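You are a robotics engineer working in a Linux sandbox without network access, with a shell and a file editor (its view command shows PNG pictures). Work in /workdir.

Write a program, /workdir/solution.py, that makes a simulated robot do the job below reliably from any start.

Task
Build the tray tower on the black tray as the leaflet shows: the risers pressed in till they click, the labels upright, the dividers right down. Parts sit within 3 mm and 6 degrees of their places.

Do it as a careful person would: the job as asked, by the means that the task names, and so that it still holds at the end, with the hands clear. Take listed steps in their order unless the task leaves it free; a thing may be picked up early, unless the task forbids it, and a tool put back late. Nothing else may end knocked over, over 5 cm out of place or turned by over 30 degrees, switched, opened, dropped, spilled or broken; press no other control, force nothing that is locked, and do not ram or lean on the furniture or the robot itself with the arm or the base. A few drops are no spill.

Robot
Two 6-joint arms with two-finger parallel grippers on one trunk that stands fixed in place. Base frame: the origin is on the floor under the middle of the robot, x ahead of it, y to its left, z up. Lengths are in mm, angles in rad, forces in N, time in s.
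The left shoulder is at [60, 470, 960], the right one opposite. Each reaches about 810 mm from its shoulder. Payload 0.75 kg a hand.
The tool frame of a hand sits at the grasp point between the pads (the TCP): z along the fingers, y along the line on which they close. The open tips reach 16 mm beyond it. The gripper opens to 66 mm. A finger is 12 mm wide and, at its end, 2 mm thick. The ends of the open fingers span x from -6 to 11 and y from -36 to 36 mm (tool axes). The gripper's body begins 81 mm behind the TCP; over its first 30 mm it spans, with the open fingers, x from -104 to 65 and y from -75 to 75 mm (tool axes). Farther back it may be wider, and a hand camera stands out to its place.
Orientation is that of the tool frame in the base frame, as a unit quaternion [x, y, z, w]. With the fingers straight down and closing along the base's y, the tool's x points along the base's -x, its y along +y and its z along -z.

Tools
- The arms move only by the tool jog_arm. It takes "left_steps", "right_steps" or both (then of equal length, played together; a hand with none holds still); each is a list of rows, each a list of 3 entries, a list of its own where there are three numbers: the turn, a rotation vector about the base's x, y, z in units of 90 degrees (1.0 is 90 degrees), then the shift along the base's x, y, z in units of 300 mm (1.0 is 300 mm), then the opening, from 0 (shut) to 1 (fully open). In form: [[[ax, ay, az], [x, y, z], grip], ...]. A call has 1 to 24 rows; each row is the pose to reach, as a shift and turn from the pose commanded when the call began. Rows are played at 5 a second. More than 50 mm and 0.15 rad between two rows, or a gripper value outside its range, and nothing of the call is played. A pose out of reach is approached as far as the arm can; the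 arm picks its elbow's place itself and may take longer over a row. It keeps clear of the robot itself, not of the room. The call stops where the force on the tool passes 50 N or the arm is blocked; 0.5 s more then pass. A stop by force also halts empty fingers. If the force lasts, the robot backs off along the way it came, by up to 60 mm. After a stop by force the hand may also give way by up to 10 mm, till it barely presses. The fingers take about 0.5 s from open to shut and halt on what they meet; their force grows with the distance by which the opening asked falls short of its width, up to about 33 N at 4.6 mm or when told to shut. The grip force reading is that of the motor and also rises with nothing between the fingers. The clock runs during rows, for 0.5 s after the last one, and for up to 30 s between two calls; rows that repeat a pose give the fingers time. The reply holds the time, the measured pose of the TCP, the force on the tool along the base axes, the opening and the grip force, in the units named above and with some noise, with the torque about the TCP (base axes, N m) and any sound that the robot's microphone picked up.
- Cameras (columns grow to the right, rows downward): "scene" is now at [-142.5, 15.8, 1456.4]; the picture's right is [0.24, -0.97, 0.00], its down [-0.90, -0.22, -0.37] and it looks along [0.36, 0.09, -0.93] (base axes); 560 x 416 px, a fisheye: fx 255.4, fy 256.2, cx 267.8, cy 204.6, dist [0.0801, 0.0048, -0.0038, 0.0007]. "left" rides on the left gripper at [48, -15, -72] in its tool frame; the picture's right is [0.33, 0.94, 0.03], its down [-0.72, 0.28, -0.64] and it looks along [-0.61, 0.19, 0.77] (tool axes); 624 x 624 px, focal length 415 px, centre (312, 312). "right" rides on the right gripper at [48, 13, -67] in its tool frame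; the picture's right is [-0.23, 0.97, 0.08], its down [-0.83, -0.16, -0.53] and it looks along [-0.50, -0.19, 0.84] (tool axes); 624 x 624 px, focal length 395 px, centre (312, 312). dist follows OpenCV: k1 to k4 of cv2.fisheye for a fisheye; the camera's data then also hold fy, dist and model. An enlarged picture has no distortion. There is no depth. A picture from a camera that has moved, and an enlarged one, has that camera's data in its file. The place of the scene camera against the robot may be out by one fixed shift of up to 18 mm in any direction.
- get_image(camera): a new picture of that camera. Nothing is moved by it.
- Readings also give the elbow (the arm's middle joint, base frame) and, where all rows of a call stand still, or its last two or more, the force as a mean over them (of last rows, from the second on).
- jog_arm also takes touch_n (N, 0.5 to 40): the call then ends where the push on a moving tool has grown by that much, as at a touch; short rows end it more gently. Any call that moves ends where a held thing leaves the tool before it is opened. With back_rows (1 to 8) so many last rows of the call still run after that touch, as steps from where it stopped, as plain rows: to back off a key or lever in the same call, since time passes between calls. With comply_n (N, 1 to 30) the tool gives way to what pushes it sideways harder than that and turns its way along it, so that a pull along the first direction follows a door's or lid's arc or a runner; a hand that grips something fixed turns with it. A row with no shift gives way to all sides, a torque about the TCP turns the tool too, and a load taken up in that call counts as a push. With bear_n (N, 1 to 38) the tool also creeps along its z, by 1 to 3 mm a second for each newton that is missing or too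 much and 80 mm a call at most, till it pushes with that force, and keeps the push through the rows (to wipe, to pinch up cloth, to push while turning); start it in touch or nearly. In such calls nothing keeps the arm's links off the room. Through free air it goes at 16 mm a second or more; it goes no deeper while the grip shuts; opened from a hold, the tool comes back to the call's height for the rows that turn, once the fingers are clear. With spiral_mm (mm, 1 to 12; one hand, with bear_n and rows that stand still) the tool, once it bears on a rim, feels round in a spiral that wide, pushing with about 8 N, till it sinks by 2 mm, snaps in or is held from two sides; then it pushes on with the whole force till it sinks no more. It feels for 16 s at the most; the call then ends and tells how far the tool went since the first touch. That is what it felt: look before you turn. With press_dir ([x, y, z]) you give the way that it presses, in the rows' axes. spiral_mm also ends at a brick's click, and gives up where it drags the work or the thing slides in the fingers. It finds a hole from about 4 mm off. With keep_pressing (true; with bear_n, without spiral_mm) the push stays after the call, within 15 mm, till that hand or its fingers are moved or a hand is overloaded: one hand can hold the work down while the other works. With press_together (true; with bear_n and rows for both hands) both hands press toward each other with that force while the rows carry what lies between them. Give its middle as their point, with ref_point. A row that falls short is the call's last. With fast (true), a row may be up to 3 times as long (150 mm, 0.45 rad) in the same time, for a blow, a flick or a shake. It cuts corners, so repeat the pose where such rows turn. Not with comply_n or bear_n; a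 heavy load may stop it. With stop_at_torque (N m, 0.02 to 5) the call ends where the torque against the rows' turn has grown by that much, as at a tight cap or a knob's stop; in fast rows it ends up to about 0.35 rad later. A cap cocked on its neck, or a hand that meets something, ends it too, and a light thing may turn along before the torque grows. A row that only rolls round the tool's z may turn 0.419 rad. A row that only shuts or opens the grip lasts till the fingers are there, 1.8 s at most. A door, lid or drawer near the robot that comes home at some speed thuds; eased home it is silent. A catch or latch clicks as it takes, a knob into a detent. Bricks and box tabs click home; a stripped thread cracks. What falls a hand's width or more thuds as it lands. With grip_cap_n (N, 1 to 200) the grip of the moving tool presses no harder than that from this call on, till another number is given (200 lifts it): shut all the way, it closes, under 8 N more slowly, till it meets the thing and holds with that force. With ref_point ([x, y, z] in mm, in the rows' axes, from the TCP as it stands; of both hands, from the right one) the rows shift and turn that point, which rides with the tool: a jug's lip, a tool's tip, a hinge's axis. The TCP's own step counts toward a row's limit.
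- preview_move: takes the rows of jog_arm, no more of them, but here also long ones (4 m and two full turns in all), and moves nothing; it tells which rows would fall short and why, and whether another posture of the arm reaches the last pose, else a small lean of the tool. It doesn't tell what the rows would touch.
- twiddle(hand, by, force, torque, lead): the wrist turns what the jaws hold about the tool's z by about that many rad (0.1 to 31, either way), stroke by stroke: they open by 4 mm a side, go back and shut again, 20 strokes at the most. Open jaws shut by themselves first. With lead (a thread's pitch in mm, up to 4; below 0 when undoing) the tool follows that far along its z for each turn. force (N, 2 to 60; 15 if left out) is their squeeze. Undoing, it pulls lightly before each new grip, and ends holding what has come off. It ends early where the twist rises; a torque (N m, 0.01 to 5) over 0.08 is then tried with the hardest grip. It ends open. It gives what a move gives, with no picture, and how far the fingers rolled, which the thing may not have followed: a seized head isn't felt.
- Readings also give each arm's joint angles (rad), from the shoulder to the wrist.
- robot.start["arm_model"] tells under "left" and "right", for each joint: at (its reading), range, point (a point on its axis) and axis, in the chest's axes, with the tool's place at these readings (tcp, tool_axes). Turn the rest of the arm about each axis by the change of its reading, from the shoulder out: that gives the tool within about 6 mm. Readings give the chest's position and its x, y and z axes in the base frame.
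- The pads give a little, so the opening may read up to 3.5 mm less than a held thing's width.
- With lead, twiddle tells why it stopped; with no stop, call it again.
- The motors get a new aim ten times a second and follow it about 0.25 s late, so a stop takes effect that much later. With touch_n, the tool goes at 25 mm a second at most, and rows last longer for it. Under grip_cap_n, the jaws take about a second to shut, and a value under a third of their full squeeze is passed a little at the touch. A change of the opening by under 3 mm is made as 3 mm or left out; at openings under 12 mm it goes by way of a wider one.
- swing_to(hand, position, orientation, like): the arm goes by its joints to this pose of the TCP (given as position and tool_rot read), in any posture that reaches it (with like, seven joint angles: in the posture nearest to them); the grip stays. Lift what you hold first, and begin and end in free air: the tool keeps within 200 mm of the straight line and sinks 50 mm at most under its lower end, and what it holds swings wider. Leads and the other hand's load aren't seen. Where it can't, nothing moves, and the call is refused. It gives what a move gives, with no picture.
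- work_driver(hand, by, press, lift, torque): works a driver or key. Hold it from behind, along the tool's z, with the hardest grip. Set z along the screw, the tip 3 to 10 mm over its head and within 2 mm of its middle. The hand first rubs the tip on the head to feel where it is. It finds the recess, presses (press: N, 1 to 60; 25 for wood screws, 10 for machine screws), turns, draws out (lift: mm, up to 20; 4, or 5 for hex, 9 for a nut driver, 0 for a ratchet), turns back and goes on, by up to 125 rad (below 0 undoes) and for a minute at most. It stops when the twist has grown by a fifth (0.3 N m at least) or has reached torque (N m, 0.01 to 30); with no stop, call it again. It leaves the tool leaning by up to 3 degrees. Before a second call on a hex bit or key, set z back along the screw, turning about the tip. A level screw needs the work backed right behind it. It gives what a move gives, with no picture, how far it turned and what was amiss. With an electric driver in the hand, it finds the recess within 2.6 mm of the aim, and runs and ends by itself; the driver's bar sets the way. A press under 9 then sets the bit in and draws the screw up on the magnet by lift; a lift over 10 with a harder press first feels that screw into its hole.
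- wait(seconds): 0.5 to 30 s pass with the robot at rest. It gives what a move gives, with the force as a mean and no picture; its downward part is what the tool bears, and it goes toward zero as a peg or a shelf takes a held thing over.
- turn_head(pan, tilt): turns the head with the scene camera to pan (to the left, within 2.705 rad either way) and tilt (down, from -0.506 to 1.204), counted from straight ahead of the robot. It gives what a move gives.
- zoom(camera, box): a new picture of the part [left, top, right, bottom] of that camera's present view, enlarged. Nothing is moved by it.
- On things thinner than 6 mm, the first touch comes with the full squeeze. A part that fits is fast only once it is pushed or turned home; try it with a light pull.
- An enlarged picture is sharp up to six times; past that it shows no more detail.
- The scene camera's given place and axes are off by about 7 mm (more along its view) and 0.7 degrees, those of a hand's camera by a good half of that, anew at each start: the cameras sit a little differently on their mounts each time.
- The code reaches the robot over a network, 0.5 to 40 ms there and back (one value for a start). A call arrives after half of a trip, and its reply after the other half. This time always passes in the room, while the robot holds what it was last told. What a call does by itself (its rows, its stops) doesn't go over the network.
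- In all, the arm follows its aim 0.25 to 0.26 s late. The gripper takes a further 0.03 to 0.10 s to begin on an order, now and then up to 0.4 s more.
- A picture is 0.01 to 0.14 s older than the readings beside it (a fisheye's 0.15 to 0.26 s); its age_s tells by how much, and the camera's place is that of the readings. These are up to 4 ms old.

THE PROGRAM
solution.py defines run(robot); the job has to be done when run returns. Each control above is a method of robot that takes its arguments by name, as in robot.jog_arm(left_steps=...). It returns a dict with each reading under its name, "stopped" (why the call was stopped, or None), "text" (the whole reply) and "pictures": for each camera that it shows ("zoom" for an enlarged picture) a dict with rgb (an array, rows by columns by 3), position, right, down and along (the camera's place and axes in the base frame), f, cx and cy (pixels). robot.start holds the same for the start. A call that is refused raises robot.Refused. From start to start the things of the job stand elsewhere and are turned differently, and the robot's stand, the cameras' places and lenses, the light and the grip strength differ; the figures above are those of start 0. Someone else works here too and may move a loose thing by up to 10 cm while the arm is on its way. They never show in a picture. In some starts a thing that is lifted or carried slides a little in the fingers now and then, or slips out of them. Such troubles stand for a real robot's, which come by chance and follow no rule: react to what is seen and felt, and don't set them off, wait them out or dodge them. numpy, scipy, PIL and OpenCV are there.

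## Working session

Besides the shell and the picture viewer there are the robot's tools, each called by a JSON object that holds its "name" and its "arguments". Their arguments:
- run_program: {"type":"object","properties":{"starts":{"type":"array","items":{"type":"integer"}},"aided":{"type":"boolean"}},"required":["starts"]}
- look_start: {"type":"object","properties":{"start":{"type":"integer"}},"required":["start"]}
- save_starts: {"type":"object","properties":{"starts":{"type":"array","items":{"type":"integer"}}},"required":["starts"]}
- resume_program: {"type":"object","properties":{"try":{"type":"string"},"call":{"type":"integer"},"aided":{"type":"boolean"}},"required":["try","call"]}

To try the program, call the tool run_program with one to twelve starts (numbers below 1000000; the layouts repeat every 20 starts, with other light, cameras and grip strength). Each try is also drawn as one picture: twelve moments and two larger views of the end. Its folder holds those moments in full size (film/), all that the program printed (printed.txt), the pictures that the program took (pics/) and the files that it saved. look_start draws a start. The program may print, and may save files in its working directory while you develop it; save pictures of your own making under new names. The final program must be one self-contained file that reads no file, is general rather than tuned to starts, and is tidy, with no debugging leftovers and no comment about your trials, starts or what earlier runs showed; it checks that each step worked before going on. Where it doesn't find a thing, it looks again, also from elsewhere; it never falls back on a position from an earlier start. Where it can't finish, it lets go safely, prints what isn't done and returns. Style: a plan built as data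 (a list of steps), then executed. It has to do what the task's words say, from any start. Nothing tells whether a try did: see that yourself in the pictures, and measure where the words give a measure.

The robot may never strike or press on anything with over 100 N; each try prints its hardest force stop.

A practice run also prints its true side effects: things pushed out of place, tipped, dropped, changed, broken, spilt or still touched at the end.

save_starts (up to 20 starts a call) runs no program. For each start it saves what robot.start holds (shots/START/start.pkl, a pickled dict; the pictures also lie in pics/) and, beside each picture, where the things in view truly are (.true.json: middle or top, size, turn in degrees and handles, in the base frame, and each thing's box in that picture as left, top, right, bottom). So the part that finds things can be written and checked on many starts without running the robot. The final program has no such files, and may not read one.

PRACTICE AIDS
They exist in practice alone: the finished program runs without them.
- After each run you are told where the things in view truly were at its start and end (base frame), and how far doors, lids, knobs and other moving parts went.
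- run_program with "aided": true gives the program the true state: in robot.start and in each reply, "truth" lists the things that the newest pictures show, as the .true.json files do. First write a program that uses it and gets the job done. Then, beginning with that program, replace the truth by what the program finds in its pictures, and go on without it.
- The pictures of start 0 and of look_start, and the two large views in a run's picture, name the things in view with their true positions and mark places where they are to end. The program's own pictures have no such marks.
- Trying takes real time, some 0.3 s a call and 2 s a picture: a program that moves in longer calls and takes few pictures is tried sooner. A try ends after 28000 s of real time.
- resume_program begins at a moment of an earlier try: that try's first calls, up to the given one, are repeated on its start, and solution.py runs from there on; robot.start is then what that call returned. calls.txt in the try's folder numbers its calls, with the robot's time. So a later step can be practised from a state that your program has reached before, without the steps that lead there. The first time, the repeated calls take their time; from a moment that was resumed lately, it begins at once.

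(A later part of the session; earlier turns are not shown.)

```bash
cd /workdir && cat src/e_world.py src/f_arm.py
```

```text
# ---------------------------------------------------------------------------
# What is believed about the room: a tree of poses with one joint Gaussian over their errors
# ---------------------------------------------------------------------------

def doubt(x=0.0, y=0.0, z=0.0, roll=0.0, pitch=0.0, yaw=0.0):
    """Standard deviations of a pose, given in mm and degrees."""
    return np.array([x, y, z, roll * DEG, pitch * DEG, yaw * DEG])


def all_round(mm, degrees):
    return doubt(mm, mm, mm, degrees, degrees, degrees)


def flat(mm, degrees):
    return doubt(mm, mm, yaw=degrees)


def lever(arm):
    """Maps a twist about one point to the same twist about a point that lies the arm away from it."""
    return np.block([[np.eye(3), np.cross(np.eye(3), arm).T], [np.zeros((3, 3)), np.eye(3)]])


class Node:
    """A pose against a parent's, with six unknowns: a twist in the parent's axes."""

    def __init__(self, world, parent, local, sigma=doubt(), shape=None, name=""):
        self.world, self.shape, self.name = world, shape, name
        self.span = world.enlist(self)
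        self.put(parent, local, sigma)

    @property
    def scale(self):
        return 1.0

    def frame(self):
        if self.parent is None:
            return self.local
        return self.parent.frame() @ pose(self.local[:3, :3], self.local[:3, 3] * self.parent.scale)

    def sized(self, frame=None):
        """The map from the shape's own measures to the room, where it is or with its origin at a frame."""
        return (self.frame() if frame is None else frame) * (self.scale, self.scale, self.scale, 1)

    def put(self, parent, local, sigma):
        self.parent, self.local = parent, local
        self.world.covariance[self.span] = self.world.covariance[:, self.span] = 0
        self.loosen(sigma)

    def attach(self, parent, sigma=doubt(), frame=None):
        """Hands the node on to another parent, where it is or at a frame in the room."""
        local = inv(parent.frame()) @ (self.frame() if frame is None else frame)
        self.put(parent, pose(local[:3, :3], local[:3, 3] / parent.scale), sigma)

    def loosen(self, sigma, pivot=None):
        """Allows for a move of that size, turning about a point of the parent or its own origin."""
        spread = np.diag(sigma) if pivot is None else lever(self.local[:3, 3] - pivot) * sigma
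        self.world.covariance[self.span, self.span] += spread @ spread.T

    def correct(self, step):
        self.local = nudged(self.local, np.r_[step[:3] / (self.parent.scale if self.parent else 1), step[3:]])

    def influence(self, point):
        """The twist about a point of the room that each of the six unknowns brings about."""
        axes = self.parent.frame()[:3, :3] if self.parent else np.eye(3)
        return lever(point - self.frame()[:3, 3]) @ np.kron(np.eye(2), axes)

    def lineage(self):
        return [self] + (self.parent.lineage() if self.parent else [])

    def motion(self, point):
        """The same for all unknowns, of which the first is the kit's relative scale."""
        out = np.zeros((6, len(self.world.covariance)))
        for node in self.lineage():
            out[:, node.span] = node.influence(point)
            if isinstance(node.parent, Thing):
                out[:3, 0] += node.frame()[:3, 3] - node.parent.frame()[:3, 3]
        return out


class Thing(Node):
    """A piece of the kit; without a parent, it is not known where it is."""

    def __init__(self, world, kind):
        super().__init__(world, None, pose(), shape=kind.shape, name=kind.name)
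        self.kind, self.fitted = kind, False

    @property
    def scale(self):
        return self.world.scale

    def middle(self):
        return carry(self.sized(), self.shape.middle)

    def corners(self):
        return carry(self.sized(), self.shape.corners)


class Joints(Node):
    """An arm's tool against its base; the six unknowns are the errors of the joint readings."""

    def __init__(self, world, parent, chain, angles):
        self.chain, self.angles, self.offsets = chain, angles, np.zeros(6)
        super().__init__(world, parent, chain.forward(angles)[0], np.array([1.3, 0.7, 0.7, 3.5, 2.8, 2.8]) * DEG)

    def correct(self, step):
        self.offsets = self.offsets + step
        self.local = self.chain.forward(self.angles + self.offsets)[0]

    def influence(self, point):
        return super().influence(point) @ self.chain.jacobian(self.angles + self.offsets)


class World:
    def __init__(self):
        self.scale, self.covariance, self.nodes = 1.0, np.array([[0.06 ** 2]]), []

    def enlist(self, node):
        self.nodes.append(node)
        self.covariance = np.pad(self.covariance, (0, 6))
        return slice(len(self.covariance) - 6, len(self.covariance))

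    def bodies(self):
        return [node for node in self.nodes if node.shape and node.parent]

    def correct(self, step):
        self.scale *= 1 + step[0]
        for node in self.nodes:
            node.correct(step[node.span])

    def snapshot(self):
        return self.scale, self.covariance.copy(), [dict(vars(node)) for node in self.nodes]

    def restore(self, snapshot):
        self.scale, self.covariance = snapshot[0], snapshot[1].copy()
        for node, state in zip(self.nodes, snapshot[2]):
            vars(node).update(state)


class Look:
    """Things fitted to shots, each a view and its camera's node. Nothing is believed till it is accepted."""
    UNITS = np.array([1, 1, 1, 60, 60, 60])

    def __init__(self, world, shots, things, tries=1500, hiding=None):
        self.world, self.things = world, things
        bodies = things + [body for body in (world.bodies() if hiding is None else hiding) if body not in things]
        slopes = np.array([[self.slope(camera, thing) for thing in things] for _, camera in shots])
        weighed = (slopes * self.UNITS[:, None]).reshape(-1, slopes.shape[-1])
        variances, axes = np.linalg.eigh(weighed @ world.covariance @ weighed.T)
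        kept = variances >= min(0.03 ** 2, variances.max())
        self.gain = world.covariance @ weighed.T @ axes[:, kept] / np.sqrt(variances[kept])
        sights = [Sight(view, [body.shape for body in bodies],
                        self.arranger([inv(camera.frame()) @ body.sized() for body in bodies], slope @ self.gain),
                        len(things)) for (view, camera), slope in zip(shots, slopes)]
        self.fit = Fit(sights, kept.sum(), tries)

    @staticmethod
    def slope(camera, thing):
        """How the thing seems to move before the camera with each unknown."""
        eye, place = camera.frame(), thing.frame()[:3, 3]
        out = thing.motion(place) - camera.motion(place)
        if isinstance(thing, Thing):
            out[:3, 0] -= place - eye[:3, 3]
        return np.kron(np.eye(2), eye[:3, :3].T) @ out

    @staticmethod
    def arranger(frames, twists):
        return lambda x: [nudged(frame, twist) for frame, twist in zip(frames, twists @ x)] + frames[len(twists):]

    def tally(self, thing):
        """How many pixels of the thing's edges should show, and the share of them that does."""
        index = self.things.index(thing)
        seen = sum(sight.weight[sight.owner == index].sum() for sight in self.fit.sights)
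        found = sum(sight.weight[(sight.owner == index) & sight.found].sum() for sight in self.fit.sights)
        return seen, found / max(seen, 1.0)

    def follow(self):
        """Moves the belief to the fit without growing any surer."""
        self.world.correct(self.gain @ self.fit.x)

    def accept(self):
        self.follow()
        self.world.covariance -= self.gain @ (np.eye(len(self.fit.x)) - self.fit.covariance) @ self.gain.T


# ---------------------------------------------------------------------------
# The arms and the cameras
# ---------------------------------------------------------------------------

FULL_OPENING = 66.0
PINCH = np.array([2.5, 0.0, 11.0])      # where the toed-in pads hold, in the tool's axes
FINGERS, FINGER_EDGES, PALM = [finger(1), finger(-1)], [finger_edges(1), finger_edges(-1)], palm()

LIMBS = [limb(45, 60, 330), limb(36, -30, 300)]


class Trouble(Exception):
    """Something went otherwise than planned."""


class Arm:
    STICTION = np.array([3.0, 12.0, 6.0, 2.0, 3.0, 3.0]) / 1000     # how far a joint trails its aim
    STIFFNESS = np.array([43.0, 265.0, 227.0, 78.0, 37.0, 10.0]) * 1000
    PLAY = all_round(0.45, 0.14)

    def __init__(self, robot, world, name):
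        self.robot, self.world, self.name, self.reply = robot, world, name, robot.start
        self.side = 1 if name == "left" else -1
        self.chain = Chain(robot.start["arm_model"][name], np.array(robot.start["chest position"]))
        self.aim, self.opening = self.chain.inverse(self.reading()), FULL_OPENING
        self.held, self.clicked = None, False
        self.base = Node(world, None, pose())
        self.base.loosen(doubt(6, 4, 3, 0.3, 0.3, 0.1), self.chain.shoulder)
        self.joints = Joints(world, self.base, self.chain, self.aim)
        self.hand = Node(world, self.joints, pose(), self.PLAY, PALM)
        self.fingers = [Node(world, self.hand, pose(), shape=shape) for shape in FINGERS]
        self.mount = Node(world, self.hand, pose(), all_round(3.5, 0.25))
        self.camera = Node(world, self.mount, pose())
        self.limbs = [Node(world, self.base, pose(), shape=shape) for shape in LIMBS]
        self.limits = self.chain.limits.copy()
        self.limits[[2, 4], 0] = self.chain.crank + 0.15, 0.15       # a straight elbow or wrist can't be steered
        self.note(robot.start)

    def read(self, what):
        return np.array(self.reply[f"{self.name}_{what}"])

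    def reading(self):
        return pose(Rotation.from_quat(self.read("tool_rot")).as_matrix(), self.read("position"))

    @property
    def angles(self):
        return self.joints.angles

    def note(self, reply):
        """Takes in new readings. What was learnt of the hand's play fades as the arm moves on."""
        self.reply = reply
        angles = self.chain.inverse(self.reading())
        kept = np.exp(-norm(angles - self.angles) / 0.6)
        self.joints.angles = angles
        self.joints.correct(np.zeros(6))
        self.hand.local = nudged(pose(), kept * twist_to(self.hand.local, pose()))
        self.world.covariance[self.hand.span] *= kept
        self.world.covariance[:, self.hand.span] *= kept
        self.hand.loosen(self.PLAY * np.sqrt(1 - kept ** 2))
        for node, side in zip(self.fingers, (1, -1)):
            node.local = shift(y=side * self.read("grip_width") / 2)
        for node, frame in zip(self.limbs, self.chain.limbs(angles + self.joints.offsets)):
            node.local = frame

    def strain(self, angles):
        """How awkward postures are; endless beyond the joints' limits."""
        spare = np.minimum(angles - self.limits[:, 0], self.limits[:, 1] - angles)
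        cost = 5 * (np.maximum((0.3, 0.3, 0.7, 0.4, 0.5, 0.4) - spare, 0) ** 2).sum(-1)
        return np.where(spare.min(-1) > 0.08, cost + 0.12 * angles[..., 3] ** 2 + 0.02 * angles[..., 5] ** 2, np.inf)

    def tool_at(self, angles):
        return self.base.frame() @ self.chain.forward(angles + self.joints.offsets)[0] @ self.hand.local

    def solve(self, tool):
        """The joint readings at which the tool truly has that pose."""
        return self.chain.inverse(inv(self.base.frame()) @ tool @ inv(self.hand.local)) - self.joints.offsets

    def send(self, aims):
        """Plays aims for the joints, one to a row."""
        for first in range(0, len(aims), 24):
            start, batch = self.chain.forward(self.aim)[0], aims[first:first + 24]
            twists = [twist_to(self.chain.forward(aim)[0], start) for aim in batch]
            rows = [[(t[3:] / (90 * DEG)).tolist(), (t[:3] / 300).tolist(), self.opening / FULL_OPENING]
                    for t in twists]
            try:
                self.note(self.robot.jog_arm(**{f"{self.name}_steps": rows}))
            except self.robot.Refused as refusal:
                raise Trouble(f"a move of the {self.name} arm was refused: {refusal}") from refusal
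            self.aim = self.angles if self.reply["stopped"] else batch[-1]
            self.clicked |= "heard: snap" in self.reply["text"]
            if self.reply["stopped"]:
                raise Trouble(f"the {self.name} arm was stopped: {self.reply['stopped']}")

    def ramp(self, start, end, stride):
        """Aims from one to another, with the tool going at most a stride of mm to a row."""
        steps = [self.chain.jacobian(start + share * (end - start)) @ (end - start) for share in (0, 0.25, 0.5, 0.75, 1)]
        rows = max(max(norm(step[:3]) / stride, norm(step[3:]) / min(0.13, stride / 150)) for step in steps)
        return list(np.linspace(start, end, int(rows) + 2)[1:])

    def follow(self, path, stride=35.0, rest=1):
        """Goes through free air by way of joint angles, leading each joint by its stiction."""
        aims, last, lead = [self.aim], self.angles, np.clip(self.aim - self.angles, -self.STICTION, self.STICTION)
        for angles in path:
            before, last = last, angles
            lead = np.where(abs(angles - before) > 0.0008, np.sign(angles - before) * self.STICTION, lead)
            aims += self.ramp(aims[-1], angles + lead, stride)
        self.send(aims[1:] + aims[-1:] * rest)
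        dragged = (self.angles - before) * np.sign(lead) > 0.002
        self.aim = self.angles + np.where(dragged, lead, np.clip(self.aim - self.angles, -self.STICTION, self.STICTION))

    def glide(self, tool, stride=12.0, rest=1):
        """Goes straight to a pose nearby."""
        start = self.hand.frame()
        twist = twist_to(tool, start)
        shares = np.linspace(0, 1, int(norm(twist[:3]) / 15) + 2)[1:]
        self.follow([self.solve(nudged(start, share * twist)) for share in shares], stride, rest)

    def settle(self, tool, points, tolerance, tries=4):
        """Brings the tool so near a pose that the given points of it are at most the tolerance off sideways."""
        for _ in range(tries):
            if norm((carry(self.hand.frame(), points) - carry(tool, points)) * (1, 1, 0.5), axis=-1).max() < tolerance:
                break
            self.follow([self.solve(tool)], 10.0)

    def bear(self, tool, force):
        """Aims for a pose, and so far beyond it that the soft joints push down there with a force."""
        angles = self.solve(tool)
        lead = np.clip((self.solve(shift(z=-1) @ tool) - angles) / 0.0005, -1, 1) * self.STICTION
        wrench = np.r_[-Z, np.cross(tool[:3, :3] @ PINCH, -Z)] * force
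        aim = angles + lead + self.chain.jacobian(angles + self.joints.offsets).T @ wrench / self.STIFFNESS
        self.send(self.ramp(self.aim, aim, 6.0))

    def press(self, tool, limit):
        """Pushes straight down to a pose, harder where it sticks, up to limit(height left) newtons or a click."""
        def offset():
            return carry(self.hand.frame(), PINCH) - carry(tool, PINCH)

        force, trim, step, self.clicked = 0.0, np.zeros(3), 3.0, False
        for _ in range(40):
            height = offset()[2]
            self.bear(shift(*trim + (height - step) * Z) @ tool, force)
            gained, height = height - offset()[2], offset()[2]
            if self.clicked or height < -5 or (gained < 0.8 and force >= limit(height)):
                break
            trim = np.clip(trim - 0.7 * offset() * (1, 1, 0), -3 - force / 2, 3 + force / 2)
            force = np.clip(force + (2.5 + force / 8 if gained < 0.8 else (step - gained) / 2), 0, limit(height))
            step = np.clip(2 * gained, 1.0, 4.0)
        self.send(self.ramp(self.aim, self.angles, 15.0))

    def grip(self, opening):
        self.opening = float(opening)
        self.send([self.aim] * 3)

    def shoot(self):
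        view = View(self.robot.get_image(camera=self.name)["pictures"][self.name])
        self.camera.local = inv(self.reading()) @ view.stated
        return view, self.camera

    def find_fingers(self):
        """Learns from a picture of the fingers where the camera sits on the hand."""
        for node, shape in zip(self.fingers, FINGER_EDGES):
            node.shape = shape
            node.put(self.hand, node.local, doubt(0.1, 0.2, 0.1))
        look = Look(self.world, [self.shoot()], self.fingers, hiding=[])
        if look.fit.support > 0.55:
            look.accept()
        for node, shape in zip(self.fingers, FINGERS):
            node.shape = shape
        return look.fit.support > 0.55


class Head:
    def __init__(self, robot, world):
        self.robot = robot
        robot.turn_head(pan=0.0, tilt=0.85)
        self.lens = robot.get_image(camera="scene")["pictures"]["scene"]
        self.stated = View(self.lens).stated
        self.camera = Node(world, None, self.stated, all_round(9, 0.5))

    def shoot(self, points, margin=6):
        """An enlarged picture that holds these points of the room."""
        x, y, z = carry(inv(self.camera.frame()), points).T
        angle = np.arctan2(np.hypot(x, y), z)
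        radius = angle * np.polyval(np.r_[self.lens["dist"][::-1], 1], angle ** 2) / np.hypot(x, y)
        pixels = np.c_[self.lens["cx"] + self.lens["f"] * radius * x, self.lens["cy"] + self.lens["fy"] * radius * y]
        size = np.array(self.lens["rgb"].shape[1::-1])
        half = np.clip(np.ptp(pixels, axis=0).max() / 2 + margin, 42, size.min() / 2 - 1)
        middle = np.clip((pixels.min(0) + pixels.max(0)) / 2, half, size - half)
        box = [int(edge) for edge in np.r_[middle - half, middle + half]]
        return View(self.robot.zoom(camera="scene", box=box)["pictures"]["zoom"]), self.camera
```

```bash
cd /workdir && cat src/g_kit.py src/h_bench.py src/k_job.py
```

```text
# ---------------------------------------------------------------------------
# The kinds of parts, and the ways to hold them
# ---------------------------------------------------------------------------

class Grasp:
    """Fingers on a point of a part, closing along y of the given axes and tilted from their z about it."""

    def __init__(self, point, tilt, flip, width, cost=0.0, seats=True, axes=pose(), pad=PINCH):
        self.point, self.pad, self.width, self.seats = np.array(point, float), pad, width, seats
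        self.rotation = (axes @ turn(Y, np.pi - tilt * DEG) @ turn(Z, np.pi * flip))[:3, :3]
        self.cost = cost + (tilt / 80) ** 2
        self.opening = width + 13

    def frame(self, scale):
        return pose(self.rotation, self.point * scale - self.rotation @ self.pad)


class PresentGrasp(Grasp):
    """The grasp that an arm truly has on its part."""

    def __init__(self, arm):
        grip = inv(arm.held.local)
        super().__init__(carry(grip, PINCH) / arm.held.scale, 0, 0, arm.grasp.width, seats=arm.grasp.seats)
        self.rotation = grip[:3, :3]


def tray_grasps(offsets, width):
    return [Grasp((x, side * (HALF_WIDTH - width / 2), 13), tilt, flip, width, (tilt / 45) ** 2)
            for x, side, tilt, flip in product(offsets, (-1, 1), range(-50, 51, 10), (0, 1))]


def plate_grasps(offsets):
    return [Grasp((x, 0, PLATE_HEIGHT - 5), tilt, flip, 2 * PLATE_HALF, abs(x) / 60)
            for x, tilt, flip in product(offsets, range(-60, 61, 10), (0, 1))]


def riser_grasps():
    return [Grasp((0, 0, z), tilt, flip, 2 * RISER_RADIUS, cost)
            for (z, cost), tilt, flip in product(((54, 0), (31, 0.4)), range(0, 71, 7), (0, 1))]


def pin_grasps():
    """On a riser's upper pin, with the fingers' lowest corner just over the shoulder."""
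    return [Grasp((tilt / 8 - 5, 0, UPPER_SHOULDER + 2), tilt, flip, 2 * PIN_RADIUS, pad=corner)
            for tilt, (flip, corner) in product(range(0, 71, 7), enumerate([(8, 0, 15.8), (-2.1, 0, 15.4)]))]


class Kind:
    """A part looks the same in so many turns about z, and its foot is entry over its place when it meets its seat.

    In its holder its foot is raised over the table, and sunk so deep in the holder.
    """

    def __init__(self, name, shape, turns, entry=0.0, grasps=(), presses=(), raised=0.0, sunk=0.0):
        self.name, self.shape, self.entry, self.grasps, self.presses = name, shape, entry, grasps, presses
        self.turns = np.array([turn(Z, 2 * np.pi * k / turns) for k in range(turns)])
        self.raised, self.stored = raised, shape.above(sunk)


BLACK_TRAY, BLUE_TRAY = (Kind(f"{colour} tray", memo_tray(colour), 1, RISER_LENGTH - UPPER_SHOULDER,
                              tray_grasps([2], WALL), tray_grasps([-60, 60], WALL)) for colour in ("black", "blue"))
PEN_TRAY = Kind("pen tray", pen_tray(), 2, RISER_LENGTH - UPPER_SHOULDER,
                tray_grasps([0], WALL + 5.15), tray_grasps([-28, 28], WALL))
GREEN_LABEL, RED_LABEL = (Kind(f"{colour} label", plate(colour, 60), 2, 14.5,
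                               plate_grasps([0]), plate_grasps([0]), 6.0, 8.0) for colour in ("green", "red"))
LONG_DIVIDER = Kind("long divider", plate("teal", 228.5, NOTCHES, (0, 14)), 2, PLATE_HEIGHT,
                    plate_grasps([-14, 14, -40, 40]), plate_grasps([-80, -28, 28, 80]), 5.0, 9.0)
SHORT_DIVIDER = Kind("short divider", plate("orange", 168.5, [0], (14, PLATE_HEIGHT)), 2, PLATE_HEIGHT,
                     plate_grasps([-16, 16, -36, 36]), plate_grasps([-55, -20, 20, 55]), 5.0, 9.0)
RISER = Kind("riser", riser(), 24, LOWER_SHOULDER, riser_grasps(), pin_grasps(), 7.8, 17.0)
RACK = Kind("rack", block(160, 66, RACK_HEIGHT), 2)

KIT = [BLUE_TRAY, BLACK_TRAY, PEN_TRAY, LONG_DIVIDER, *[SHORT_DIVIDER] * 3, GREEN_LABEL, RED_LABEL, RACK, *[RISER] * 8]


# ---------------------------------------------------------------------------
# Finding the things on the table with the scene camera
# ---------------------------------------------------------------------------

Rest = namedtuple("Rest", "support height attitudes")
Guess = namedtuple("Guess", "score support frame")


def on_level(shot, pixels, z):
    """Where the rays of these pixels pass a height."""
    view, camera = shot
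    eye = camera.frame()
    rays = view.rays(pixels) @ eye[:3, :3].T
    return eye[:3, 3] + rays * (z - eye[2, 3]) / np.minimum(rays[:, 2:], -0.01)


def pixels_of(shot, points):
    return shot[0].project(carry(inv(shot[1].frame()), points))


def owners(shot, bodies, pixels):
    """For each pixel the index of the body that it shows, -1 for none."""
    frames = [inv(shot[1].frame()) @ body.sized() for body in bodies]
    return first_hits(shot[0], [body.shape for body in bodies], frames, pixels)[1]


def around(point, reach):
    return point + reach * np.array([X, -X, Y, -Y, Z / 2])


class Bench:
    AREA = np.array([[180.0, -720.0], [900.0, 720.0]])      # the part of the table that the arms can reach

    def __init__(self, robot, world):
        self.world, self.head = world, Head(robot, world)
        self.table = Node(world, None, shift(z=750), doubt(z=12), Shape("").box(0, 1200, -999, 999, -99, 0).finish())
        self.trunk = Node(world, None, pose(), shape=trunk())
        self.leaflet, self.clutter = Node(world, None, pose()), Node(world, None, pose())
        self.things = [Thing(world, kind) for kind in KIT]
        self.labels = self.colour = None
        self.tiles, self.shots = [], []

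    def all(self, kind):
        return [thing for thing in self.things if thing.kind is kind]

    def obstacles(self):
        return [node for node in (self.table, self.trunk, self.leaflet, self.clutter) if node.shape] + self.world.bodies()

    def level(self):
        return self.table.frame()[2, 3]

    def look_round(self):
        """Takes overlapping pictures of the middle, the left and the right of the table, and notes its colour."""
        self.tiles = [self.head.shoot(list(product((300, 850), sides, [self.level()])))
                      for sides in ((-430, 430), (100, 800), (-720, -100))]
        self.shots = []
        grid = list(product(range(350, 650, 10), range(-400, 700, 10), [self.level()]))
        colours = np.concatenate([View.sample(tile[0].soft, pixels_of(tile, grid))[tile[0].inside(pixels_of(tile, grid))]
                                  for tile in self.tiles[:2]])
        self.colour = np.median(colours[colours.sum(1) >= np.median(colours.sum(1))], axis=0)

    def close_up(self, points):
        """An enlarged picture that holds the points; one of this survey serves again."""
        for shot in self.shots:
            if shot[0].inside(pixels_of(shot, points), 6).all():
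                return shot
        self.shots.append(self.head.shoot(points))
        self.shots.sort(key=lambda shot: -shot[0].focal)
        return max(self.shots, key=lambda shot: shot[0].inside(pixels_of(shot, points), 6).sum())

    def guesses(self, shot, thing, rest, allowed):
        """The poses at rest in which the thing's outline best meets the picture's edges."""
        view, eye, shape = shot[0], inv(shot[1].frame()), thing.shape
        pixels = np.argwhere(view.mask(shape.material, self.colour))[:, ::-1]
        stride = max(1, int(np.clip(shape.radius / 20, 1.5, 8) * view.focal / 900))
        pixels = pixels[(pixels % stride == 0).all(1)]
        middles = np.array([carry(thing.sized(attitude), shape.middle) for attitude in rest.attitudes])
        places = on_level(shot, pixels, carry(rest.support.sized(), rest.height * Z)[2] + middles[0, 2])
        keep = ((places[:, :2] > self.AREA[0]) & (places[:, :2] < self.AREA[1])).all(1) & allowed(places)
        if self.leaflet.shape:
            keep &= (carry(inv(self.leaflet.local), places)[:, 0] < 0) | (owners(shot, [self.leaflet], pixels) < 0)
        alike = [body for body in self.world.bodies() if body.shape.material == shape.material and body is not thing]
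        for aside in (-2, 0, 2) if alike else ():
            keep &= owners(shot, alike, pixels + (aside, 0)) < 0
        places, found = places[keep], []
        cells = np.round((places[:, :2] - places[:1, :2]) / 400) @ (1, 10)
        for cell, (attitude, middle) in product(np.unique(cells), zip(rest.attitudes, middles)):
            origins = places[cells == cell] - middle
            frame = eye @ thing.sized(shift(*origins.mean(0)) @ attitude)
            sight = Sight(view, [shape], lambda _: [frame], 1)
            sight.select(None, 150)
            if len(sight.rows) > 10 and view.inside(view.project(carry(frame, shape.corners))).mean() > 0.7:
                scores = sight.closeness(sight.shifted((origins - origins.mean(0)) @ eye[:3, :3].T), stride / 2 + 1)
                found += [Guess(scores[i] / sight.weight.sum(), rest.support, shift(*origins[i]) @ attitude)
                          for i in np.argsort(-scores)[:12]]
        return found

    def best_guesses(self, shots, thing, rests, allowed, apart, count):
        """The best few guesses that lie some mm apart."""
        guesses = [guess for shot, rest in product(shots, rests) for guess in self.guesses(shot, thing, rest, allowed)]
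        best = []
        for guess in sorted(guesses, key=lambda guess: -guess.score):
            if len(best) < count and all(norm((guess.frame - other.frame) * (40, 40, 40, 1)) > apart for other in best):
                best.append(guess)
        return best

    def merit(self, look, shot):
        """The share of a fitted thing's edges that show and are not the edges of another known thing."""
        if not look.fit.sights:
            return 0.0
        sight, eye = look.fit.sights[0], shot[1].frame()[:3, 3]
        others = [carry(body.sized(), body.shape.contour(carry(inv(body.sized()), eye))[:, :3])
                  for body in self.things if body.parent and body not in look.things]
        fresh = KDTree(pixels_of(shot, np.concatenate(others))).query(sight.pixels)[0] > 2 if others else True
        return sight.weight @ (sight.found & fresh) / (sight.weight @ np.where(fresh | ~sight.found, 1, 0.5) + 15)

    def try_guesses(self, shot, thing, guesses, least=0.6):
        """Fits the thing from each guess and keeps the best fit, if it is a good one."""
        before, best = self.world.snapshot(), None
        slack = 2 + thing.shape.radius / 40
        for guess in guesses:
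            thing.attach(guess.support, flat(slack, min(8.0, 1.6 * slack / thing.shape.radius / DEG)), guess.frame)
            Look(self.world, [shot], [thing]).follow()
            look = Look(self.world, [shot], [thing], tries=0)
            look.accept()
            merit = self.merit(look, shot)
            if merit > least:
                best, least = self.world.snapshot(), merit
            self.world.restore(before)
        self.world.restore(best or before)
        return best is not None

    def search_near(self, thing, rests, spot, reach, allowed=None, least=0.6):
        shot = self.close_up(around(spot, reach + thing.shape.radius))
        allowed = allowed or (lambda places: norm((places - spot)[:, :2], axis=1) < reach)
        apart = max(8.0, np.median(thing.shape.high - thing.shape.low) / 4)
        return self.try_guesses(shot, thing, self.best_guesses([shot], thing, rests, allowed, apart, 5), least)

    def search(self, thing, rests):
        for guess in self.best_guesses(self.tiles, thing, rests, lambda _: True, 130, 5):
            if self.search_near(thing, rests, carry(thing.sized(guess.frame), thing.shape.middle), 30):
                return True
        return False

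    @staticmethod
    def headings(kind, whole=False):
        span = 2 * np.pi / (1 if whole else len(kind.turns))
        return [turn(Z, yaw) for yaw in np.arange(0, span - 0.01, min(15 * DEG, 14 / kind.shape.radius))]

    def search_rack(self, riser):
        rack, = self.all(RACK)
        if not rack.parent:
            return False
        shot = self.close_up(around(rack.middle() + 30 * Z, 115))
        taken = [other.frame()[:3, 3] for other in self.all(RISER) if other.parent] + [np.zeros(3)]
        feet = carry(rack.sized(), [(x, y, RISER.raised) for x, y in RACK_HOLES])
        for foot in sorted(feet, key=norm):
            if norm(taken - foot, axis=1).min() > 12 and self.try_guesses(shot, riser, [Guess(1, self.table, shift(*foot))], 0.5):
                return True
        return self.search_near(riser, [Rest(self.table, RISER.raised, [pose()])], rack.middle() + 30 * Z, 77,
                                lambda places: rack.shape.distance(carry(inv(rack.sized()), places) * (1, 1, 0)) < 20, 0.4)

    def find(self, thing):
        kind, thing.shape = thing.kind, thing.kind.stored
        if kind is RISER:
            return self.search_rack(thing)
        return self.search(thing, [Rest(self.table, kind.raised, self.headings(kind))])

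    def patches(self, view, material):
        _, _, stats, centres = cv2.connectedComponentsWithStats(view.mask(material, self.colour))
        return centres[1:][stats[1:, cv2.CC_STAT_AREA] > 12]

    def read_leaflet(self):
        """Finds the leaflet by its drawings of the two labels and the blue tray; the upper label comes first."""
        shot, record = self.tiles[0], 12.0
        drawn = np.array([on_leaflet(158.8, 224.3), on_leaflet(58.2, 136.1), on_leaflet(359.5, 227.0)])
        outline = (drawn - drawn.mean(0)) @ (1, 1j, 0)
        for labels in permutations((GREEN_LABEL, RED_LABEL)):
            patches = [self.patches(shot[0], kind.shape.material) for kind in (*labels, BLUE_TRAY)]
            for *pixels, size in product(*patches, np.arange(0.8, 1.3, 0.005)):
                points = on_level(shot, np.array(pixels), self.level() + size * drawn[:, 2:])
                seen = (points - points.mean(0)) @ (1, 1j, 0)
                yaw = np.angle(np.vdot(outline, seen))
                miss = norm(seen - size * np.exp(1j * yaw) * outline)
                if miss < record and abs(yaw) < 45 * DEG:
                    record, self.labels, self.leaflet.shape = miss, labels, leaflet(size)
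                    self.leaflet.local = shift(*points.mean(0)) @ turn(Z, yaw) @ shift(*-size * drawn.mean(0))

    def find_clutter(self):
        """Puts a post over each wooden foot that is not the kit's."""
        shape, found = Shape(""), [thing for thing in self.things if thing.parent]
        for tile in self.tiles[1:]:
            mask = cv2.morphologyEx(tile[0].mask("wood", self.colour), cv2.MORPH_OPEN, np.ones((3, 3)))
            count, blobs = cv2.connectedComponents(mask)
            for k in range(1, count):
                points = on_level(tile, np.argwhere(blobs == k)[:, ::-1], self.level() + 8)
                (x0, y0, _), (x1, y1, _) = points.min(0) - 4, points.max(0) + 4
                apart = all(thing.shape.distance(carry(inv(thing.sized()), points)).min() > 4 + 3 * thing.kind.raised
                            for thing in found)
                if apart and len(points) > 30 and max(x1 - x0, y1 - y0) < 150 and 200 < x1 < 900:
                    shape.box(x0, x1, y0, y1, self.level(), self.level() + 68)
        self.clutter.shape = shape.finish() if shape.solids else None

    def survey(self):
        self.look_round()
        self.read_leaflet()
        for thing in self.things:
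            if not thing.parent:
                self.find(thing)
        self.find_clutter()


# ---------------------------------------------------------------------------
# The plan
# ---------------------------------------------------------------------------

Step = namedtuple("Step", "kind base seat")


def tower_plan(labels):
    """The leaflet's steps: a kind of part, the tray that takes it, and its place in that tray's axes."""
    across, steps = turn(Z, np.pi / 2), []
    for tray, label, next_tray in zip((BLACK_TRAY, BLUE_TRAY), labels, (BLUE_TRAY, PEN_TRAY)):
        steps.append(Step(label, tray, shift(-HALF_LENGTH - 2.0, 0, FLOOR) @ across))
        steps += [Step(RISER, tray, shift(x, y, MEMO_HEIGHT - LOWER_SHOULDER)) for x, y in SOCKETS]
        steps.append(Step(next_tray, tray, shift(z=MEMO_HEIGHT + UPPER_SHOULDER - LOWER_SHOULDER)))
    steps.append(Step(LONG_DIVIDER, PEN_TRAY, shift(z=FLOOR)))
    return steps + [Step(SHORT_DIVIDER, PEN_TRAY, shift(x, 0, FLOOR) @ across) for x in NOTCHES]
```

```bash
cd /workdir && cat src/i_plan.py src/z_dev.py; cat tmp/t12.py; cat exp/common.py
```

```text
# ---------------------------------------------------------------------------
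# Where an arm has room, and which grasps take a part to its place
# ---------------------------------------------------------------------------

HOVER = 45.0

Stance = namedtuple("Stance", "cost turn")
Hold = namedtuple("Hold", "arm grasp")
NO_STANCE = Stance(np.inf, None)


def hand_shapes(tool, opening):
    """The shapes of a hand, each with its frame and the mm that it must keep off things."""
    return [(PALM, tool, 3.0)] + [(shape, tool @ shift(y=side * opening / 2), 0.0) for shape, side in zip(FINGERS, (1, -1))]


class Room:
    """Shapes at frames, for asking how near an arm would come to them."""
    SIGHT = 15.0

    def __init__(self, placed):
        self.points = np.concatenate([carry(frame, shape.wires) for shape, frame in placed if shape.radius < 600])
        self.planes = np.concatenate([shape.planes @ inv(frame) * norm(frame[:, 0]) for shape, frame in placed])
        self.counts = np.concatenate([shape.counts for shape, _ in placed])

    def gap(self, shape, frame):
        points = carry(inv(frame), self.points[abs(self.points[:, 1] - carry(frame, shape.middle)[1]) < shape.radius + 25])
        points = points[((points > shape.low - self.SIGHT) & (points < shape.high + self.SIGHT)).all(1)]
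        return min(distances(carry(frame, shape.corners), self.planes, self.counts).min(),
                   shape.distance(points).min(initial=self.SIGHT))

    def hand_gap(self, tool, opening):
        return min(self.gap(shape, frame) - margin for shape, frame, margin in hand_shapes(tool, opening))

    def arm_gap(self, arm, angles, opening, held=None):
        tool = arm.tool_at(angles)
        gaps = [self.hand_gap(tool, opening)]
        if gaps[0] > 0:
            gaps += [self.gap(shape, frame) - 3 for shape, frame in zip(LIMBS, arm.chain.limbs(angles))]
            gaps += [self.gap(held.shape, held.sized(tool @ held.local))] if held else []
        return min(gaps)

    def stance(self, arm, tools, opening, retreats):
        """The best of several poses of the tool, each with the poses by which the tool comes and goes."""
        angles = arm.solve(np.stack([tools] + retreats, 1))
        strains, best = arm.strain(angles).mean(1), NO_STANCE
        for k in np.argsort(strains):
            if strains[k] >= best.cost - 0.05:
                break
            gap = self.arm_gap(arm, angles[k, 0], opening)
            if gap > 0 and all(self.arm_gap(arm, retreat, opening) > 0 for retreat in angles[k, 1:]):
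                best = min(best, Stance(strains[k] + max(0, 5 - gap) / 10, k), key=lambda stance: stance.cost)
        return best

    def passable(self, arm, start, end, ends):
        """Whether the arm has room to spare from one posture to another; near the ends of its way, less will do."""
        postures = arm.ramp(start, end, 18.0)
        for k in np.random.default_rng(0).permutation(len(postures)):
            spare = min(11.0, norm(arm.tool_at(postures[k])[:3, 3] - ends, axis=1).min() / 3 - 6)
            if self.arm_gap(arm, postures[k], arm.opening, arm.held) < spare:
                return False
        return True

    def way(self, arm, goal):
        """Postures that lead to the goal: straight, or by way of one or two that are higher and drawn in."""
        tools = [arm.hand.frame(), arm.tool_at(goal)]
        ends, random = np.array(tools)[:, :3, 3], np.random.default_rng(0)

        def aside(tool, rise, back):
            return arm.solve(shift(*rise * Z - back * unit((tool[:3, 3] - arm.chain.shoulder) * (1, 1, 0))) @ tool)

        ways = [[]]
        for rise, back in sorted(product((0, 35, 70, 110, 160, 220), (0, 50, 110, 180)), key=sum)[1:]:
            first, last = (aside(tool, rise, back) for tool in tools)
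            ways += [[first], [last], [aside(arm.tool_at((arm.angles + goal) / 2), rise, back)], [first, last]]
        for _ in range(150):
            rises, backs = random.uniform(0, 220, 3), random.uniform(-30, (100, 250, 100))
            middle = aside(arm.tool_at(arm.angles + random.uniform(0, 1, 6) * (goal - arm.angles)), rises[1], backs[1])
            ways.append([aside(tools[0], rises[0], backs[0]), middle, aside(tools[1], rises[2], backs[2])])
        for way in ways:
            if all(np.isfinite(arm.strain(via)) for via in way) and all(
                    self.passable(arm, *leg, ends) for leg in zip([arm.angles] + way, way + [goal])):
                return way + [goal]
        raise Trouble(f"the {arm.name} arm finds no free way")


class Planner:
    HANDOVER = 2.0

    def __init__(self, bench, arms):
        self.bench, self.world, self.arms = bench, bench.world, arms
        self.matches = {}

    def room(self, *absent):
        """The room without the given nodes and all that hangs on them."""
        return Room([(node.shape, node.sized()) for node in self.bench.obstacles()
                     if not set(absent) & set(node.lineage())])

    def still_room(self, *absent):
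        return self.room(*[arm.base for arm in self.arms], *absent)

    @staticmethod
    def from_above(room, arm, frames, grip, opening):
        """The best stance for a tool that has the pose grip against a part, which may have any of the frames."""
        tools = frames @ grip
        return room.stance(arm, tools, opening, [shift(z=height) @ tools for height in (HOVER / 3, HOVER)])

    def match(self, part, given, taken):
        """The turn of the part's look-alike frame that gives two hands the most room on it, and that room."""
        key = (given, taken)
        if key not in self.matches:
            giver = given.frame(part.scale)
            room = Room([(shape, frame) for shape, frame, _ in hand_shapes(giver, given.opening)])
            turns = [pose(), turn(Z, np.pi)][:len(part.kind.turns)]
            spin = min(turns, key=lambda spin: (spin @ taken.frame(part.scale))[:3, 2] @ giver[:3, 2])
            taker = spin @ taken.frame(part.scale)
            gap = room.hand_gap(taker, taken.opening)
            if gap > 0:
                gap = min(gap, room.hand_gap(taker @ shift(z=-20), taken.opening),
                          room.hand_gap(shift(*20 * giver[:3, 2]) @ taker, taken.opening),
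                          2 * Room([(part.shape, part.sized(pose()))]).hand_gap(taker, taken.opening))
            self.matches[key] = spin, gap
        return self.matches[key]

    def meeting(self, room, part, giver, taker):
        """The cost and the giver's pose of the best handover, low over the tower."""
        spin, gap = self.match(part, giver.grasp, taker.grasp)
        if gap < 4:
            return NO_STANCE
        grips = giver.grasp.frame(part.scale), spin @ taker.grasp.frame(part.scale)
        up, left = -unit(grips[0][:3, 2] + grips[1][:3, 2]), giver.arm.side * unit(grips[1][:3, 2] - grips[0][:3, 2])
        centred = inv(pose(np.c_[np.cross(left, up), left, up], grips[0][:3, 3]))
        tower = self.bench.all(BLACK_TRAY)[0].frame()[:3, 3]
        choices = np.array(list(product((-140, -70, 0), (-60, 0, 60), (110, 160, 220, 290), (-20, 0, 20), (0, -20))))
        frames = np.array([shift(tower[0] + x, y, tower[2] + z) @ turn(Z, yaw * DEG) @ turn(Y, pitch * DEG) @ centred
                           for x, y, z, yaw, pitch in choices])
        postures = [np.stack([hold.arm.solve(frames @ grip @ shift(z=-back)) for back in (0, HOVER)], 1)
                    for hold, grip in zip((giver, taker), grips)]
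        costs = (giver.arm.strain(postures[0]) + taker.arm.strain(postures[1])).mean(1) / 2
        costs += (choices[:, 2] - choices[:, 0] + abs(choices[:, 1] - tower[1])) / 600
        for k in np.argsort(costs)[:np.isfinite(costs).sum()]:
            if room.gap(part.shape, part.sized(frames[k])) > 12 and all(
                    room.arm_gap(hold.arm, angles[k, 0], hold.grasp.opening) > 10
                    for hold, angles in zip((giver, taker), postures)):
                return Stance(costs[k] + max(0, 10 - gap) / 10, frames[k] @ grips[0])
        return NO_STANCE

    def route(self, part, place):
        """The cost of taking a part to a place, and the holds, one after another, each with its stance.

        Holds are the nodes of a graph. Its edges get hopeful costs first and are checked as they turn up on
        the cheapest path.
        """
        grasps, turns = list(part.kind.grasps), part.kind.turns
        holds = [Hold(arm, grasp) for arm in self.arms for grasp in grasps]
        holds += [Hold(arm, PresentGrasp(arm)) for arm in self.arms if arm.held is part]
        source, sink, held = len(holds), len(holds) + 1, len(holds) % 2
        room, bare = self.still_room(), self.still_room(part)
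        ends = {source: (room, part.frame() @ turns), sink: (bare, place @ turns)}

        def hope(hold, end):
            return hold.arm.strain(hold.arm.solve(ends[end][1] @ hold.grasp.frame(part.scale))).min()

        def check(before, after):
            if before == source and held:
                return Stance(0.0, None)
            if before in ends or after in ends:
                (space, frames), hold = ends[max(before, after)], holds[min(before, after)]
                return self.from_above(space, hold.arm, frames, hold.grasp.frame(part.scale), hold.grasp.opening)
            return self.meeting(bare, part, holds[before], holds[after])

        sides, own = np.array([(hold.arm.side, hold.grasp.cost + 0.01) for hold in holds]).T
        fixed = np.full((sink + 1, sink + 1), np.inf)
        fixed[:source, :source] = np.where(sides != sides[:, None], self.HANDOVER + own, np.inf)
        fixed[:source, sink] = [0.01 if hold.grasp.seats else np.inf for hold in holds]
        fixed[source, held * (source - 1):source] = own[held * (source - 1):]
        costs, stances = fixed.copy(), {}
        costs[:source, :source] += 0.5
        costs[:source, sink] += [hope(hold, sink) for hold in holds]
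        costs[source, :source] += [0 if held else hope(hold, source) for hold in holds]
        while True:
            totals, before = dijkstra(costs, indices=source, return_predecessors=True)
            if np.isinf(totals[sink]):
                return np.inf, []
            edges = [(before[sink], sink)]
            while edges[0][0] != source:
                edges.insert(0, (before[edges[0][0]], edges[0][0]))
            edge = next((edge for edge in [edges[-1]] + edges if edge not in stances), None)
            if edge is None:
                return totals[sink], [(holds[min(after, before) if after == sink else after], stances[before, after])
                                      for before, after in edges]
            stances[edge] = check(*edge)
            costs[edge] = fixed[edge] + stances[edge].cost

# ======================= DEV =======================
import pickle, time, os, traceback
np.set_printoptions(precision=2,suppress=True,linewidth=220)
LOG=open('log.txt','w')
def log(*a): print(*a,file=LOG,flush=True)
class Spy:
    def __init__(s,r): s.r=r; s.start=r.start; s.Refused=r.Refused; s.truth=r.start.get('truth'); s.n=0; s.t=0
    def __getattr__(s,k):
        def f(**a):
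            s.n+=1; o=getattr(s.r,k)(**a)
            if o.get('pictures') and o.get('truth'): s.truth=o['truth']
            s.t=o.get('time_s',s.t)
            if k not in('zoom','get_image'):
                extra=[l for l in o['text'].split('\n') if not l.startswith(('left_','right_','chest','head ','time','left joints','right joints','stops so far'))]
                if o['stopped'] or any('played' not in l or 'ound' in l for l in extra): log('   !',s.n,s.t,k,o['stopped'],extra)
            return o
        return f
def overlay(s,k=1.5,gam=0.7,text=''):
    im=np.uint8(255*(s.view.rgb[:,:,::-1]/255.)**gam); k=k*624/im.shape[0]
    im=cv2.resize(im,None,fx=k,fy=k,interpolation=cv2.INTER_CUBIC)
    for p,f,o in zip(s.pixels,s.found,s.outline):
        cv2.circle(im,tuple(np.int32(((p+.5)*k-.5)*16)),14,((0,255,0) if o else (0,255,255)) if f else (0,0,255),-1,cv2.LINE_AA,4)
    cv2.putText(im,text,(4,20),0,0.7,(255,0,255),2)
    return im
NL=[0]
def dump(world,shots,tag,things=()):
    NL[0]+=1; name=f'L{NL[0]:03d}_{tag}'; N=world.nodes
    st=[{k:(N.index(v) if isinstance(v,Node) else v) for k,v in vars(n).items() if k not in('world','shape','chain','kind') and not (isinstance(v,(list,tuple)) and any(isinstance(u,Node) for u in v))}|{'cls':type(n).__name__,'sid':SID(n.shape)} for n in N]
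    sh=[dict(png=cv2.imencode('.png',v.rgb)[1],f=v.focal,centre=v.centre,stated=v.stated,cam=N.index(c)) for v,c in shots]
    pickle.dump(dict(scale=world.scale,cov=np.float32(world.covariance),nodes=st,shots=sh,things=[N.index(t) for t in things],truth=SPY[0].truth),open(name+'.pkl','wb'))
    return name
def SID(s): return None if s is None else (s.material,len(s.solids),tuple(s.low.round(0)),tuple(s.high.round(0)))
SPY=[None]
_init=Look.__init__
def _look(self,world,shots,things,*a,**k):
    name=dump(world,shots,(things[0].name or 'finger').replace(' ','_'),things); t=time.time()
    _init(self,world,shots,things,*a,**k)
    txt=' '.join(f'{t.name}:{self.tally(t)[0]:.0f}/{self.tally(t)[1]:.2f}' for t in things)
    log('  ',name,SPY[0].n,f'k={len(self.fit.x)} |x|={norm(self.fit.x):.1f}',txt,f'{time.time()-t:.1f}s')
    for i,s in enumerate(self.fit.sights): cv2.imwrite(f'{name}_{i}.jpg',overlay(s,text=name+' '+txt))
Look.__init__=_look

MOV=[]
_send=Arm.send
def _s(self,aims,**k):
    q0,a0=self.angles.copy(),self.aim.copy(); _send(self,aims,**k)
    MOV.append(dict(n=SPY[0].n,h=self.name,q0=q0,a0=a0,a1=aims[-1],q1=self.angles.copy(),rows=len(aims),F=self.read('force'),M=self.read('moment'),qr=self.read('joint angles')[Chain.MOVING]*self.chain.signs)); pickle.dump(MOV,open('moves.pkl','wb'))
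Arm.send=_s
from fake import *
def setup(n):
    f=f'/workdir/data/bench{n}.pkl'; r=Fake(n); w=World(); A=[Arm(r,w,s) for s in('left','right')]; b=Bench(r,w)
    if not os.path.exists(f):
        for a in A: a.base.local=shift(z=-3000)
        b.survey(); b.read_leaflet(); pickle.dump((w.scale,b.table.local,[t.local if t.parent else None for t in b.things],b.leaflet.local,b.leaflet.shape.low[1]/-417,[c for c,_ in b.clutter.shape.solids],b.labels[0].name),open(f,'wb'))
        return setup(n)
    w.scale,b.table.local,L,b.leaflet.local,sz,C,l=pickle.load(open(f,'rb')); b.leaflet.shape=leaflet(sz); s=Shape('')
    for c in C: s.solid(c)
    b.clutter.shape=s.finish(); b.labels=(GREEN_LABEL,RED_LABEL)[::1 if 'green' in l else -1]
    for t,l in zip(b.things,L):
        if l is not None: t.put(b.table,l,flat(1,1))
    return w,A,b
def gs(h):
    R=h.grasp.rotation; return f"{h.arm.name[0]}{np.arctan2(R[0,2],-R[2,2])/DEG:.0f}{'f' if R[1,1]<0 else ''}@{h.grasp.point[2] if h.grasp.width>10 else h.grasp.point[0]+h.grasp.point[1]:.0f}"
if __name__=='__main__':
  for n in map(int,sys.argv[1:]):
    w,A,b=setup(n); P=Planner(b,A); out=[]; t0=time.time()
    for st in tower_plan(b.labels):
        base=b.all(st.base)[0]; place=base.frame()@pose(st.seat[:3,:3],st.seat[:3,3]*w.scale)
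        c=sorted([t for t in b.all(st.kind) if t.parent and not t.fitted],key=lambda t:norm(t.middle()-[60,470*np.sign(t.middle()[1]),0]))
        if not c: continue
        t1=time.time(); cost,legs=P.route(c[0],place); out.append(f"{st.kind.name[:3]} {cost:.1f} "+'>'.join(gs(h) for h,_ in legs[:-1])+(f'({time.time()-t1:.0f}s)' if time.time()-t1>3 else ''))
        c[0].put(base,st.seat,doubt()); c[0].fitted=True
    print(n,f'{time.time()-t0:.0f}s',' | '.join(out),flush=True)
def tool(p,head,tilt=0.,flip=False):
    R=(turn(Z,head)@turn(Y,np.pi-tilt)@turn(Z,np.pi*flip))[:3,:3]; return pose(R,np.array(p)-R@PINCH)
def say(a,tag=''):
    log(tag,SPY[0].n,SPY[0].t,a.name,'tcp',a.hand.frame()[:3,3],'lag',((a.aim-a.angles)*1000).round(0),'F',a.read('force'),'M',a.read('moment'),'w',a.read('grip_width'),a.read('gripper_force'))
def line(a,T,stride=25,rest=1):
    C=a.hand.frame(); t=twist_to(T,C); n=int(max(norm(t[:3])/30,norm(t[3:])/.3))+1
    a.follow([a.solve(nudged(C,t*(i+1)/n)) for i in range(n)],stride,rest)
def go(a,T,up=0):
    if up: line(a,shift(z=up)@a.hand.frame(),rest=0)
    a.follow([a.solve(T)],rest=2)
class E:
    def __init__(s,robot):
        SPY[0]=s.robot=robot=Spy(robot); s.w=w=World(); s.L,s.R=s.arms=[Arm(robot,w,n) for n in('left','right')]
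        for a in s.arms: line(a,shift(z=70)@a.hand.frame(),rest=0); s.park(a)
        s.head=Head(robot,w); tr=robot.truth
        s.table=Node(w,None,shift(z=tr[0]['foot_top_z'][0]),doubt(z=5)); w.scale=max(tr[0]['size'])/242.3; w.covariance[0,0]=.02**2
        def mk(t,shape,name,dy=0,sg=flat(3,1)): return Thing(w,s.table,shift(*t['centre'][:2],0 if 'y' in name else t['foot_top_z'][0]-tr[0]['foot_top_z'][0])@turn(Z,(t['yaw']+dy)*DEG),sg,shape,name)
        s.black,s.blue,s.pen=s.trays=[mk(tr[0],memo_tray('black'),'black tray',90),mk(tr[1],memo_tray('blue'),'blue tray',90),mk(tr[2],pen_tray(),'pen tray',90)]
        sg=doubt(2,2,1,2,2,1.5)
        s.labels=[mk(t,plate(m,60),m+' label',0,sg) for t,m in zip(tr[3:5],('green','red'))]
        s.long=mk(tr[5],plate('teal',228.5,NOTCHES,(0,14)),'long',0,sg); s.shorts=[mk(t,plate('orange',168.5,[0],(14,28)),'short',0,sg) for t in tr[6:9]]
        RS=riser(); s.risers=[mk(t,RS,'riser',0,doubt(2,2,1,1,1)) for t in tr[9:16]]
        for t in s.trays: s.see([s.zoom([t])],[t],twice=True)
    def zoom(s,things): return s.head.shoot(np.concatenate([carry(t.sized(),t.shape.corners) for t in things]))
    def park(s,a): go(a,tool([200,a.side*720,1080],a.side*.9,.3))
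    def see(s,shots,things,twice=False,need=.55):
        l=Look(s.w,shots,things,tries=4000 if twice else 1500)
        if twice and l.fit.support>.4: l.follow(); l=Look(s.w,shots,things,tries=0)
        if l.fit.support>need: l.accept()
        else: log('   rejected')
        return l
    def bearing(s,a,p): return np.arctan2(*(np.array(p)-a.chain.shoulder)[1::-1])
    def calib(s,a):
        t=max(s.trays,key=lambda t:a.side*t.middle()[1]); c=t.middle(); b=s.bearing(a,c)
        for i,(h,ti,d) in enumerate(((0,0,200),(1.3,-.3,130),(-1.3,-.2,150))):
            T=tool(c,b+h,ti); T[:3,3]=c-T[:3,:3]@np.array([-.42,0,.9])*d
            while a.chain.stretch(T)>.97: T=shift(-10*np.cos(b),-10*np.sin(b))@T
            go(a,T)
            if i==0: a.grip(25); a.find_fingers(); a.grip(66); a.find_fingers()
            s.see([a.shoot()],[t,s.black] if i else [t],twice=True)
        log('calib',a.name,a.joints.offsets/DEG,a.mount.local[:3,3],'scale',s.w.scale,np.sqrt(s.w.covariance[0,0]),max(s.robot.truth[0]['size'])/242.3)
    def tru(s,t,key):
        s.zoom([t]); c=[u for u in s.robot.truth if key in u['name']]; u=min(c,key=lambda u:norm(u['centre']-t.middle())); k=s.robot.truth[0]
        log('TRUE',t.name,u['centre'],u['yaw'],u['tilt'],u['foot_top_z'],'| est',t.middle(),round(yaw_of(t.frame())/DEG,1),round(lean_of(t.frame())/DEG,1),'| first',k['centre'],k['yaw'],k['foot_top_z'],'black est',s.black.middle())
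```

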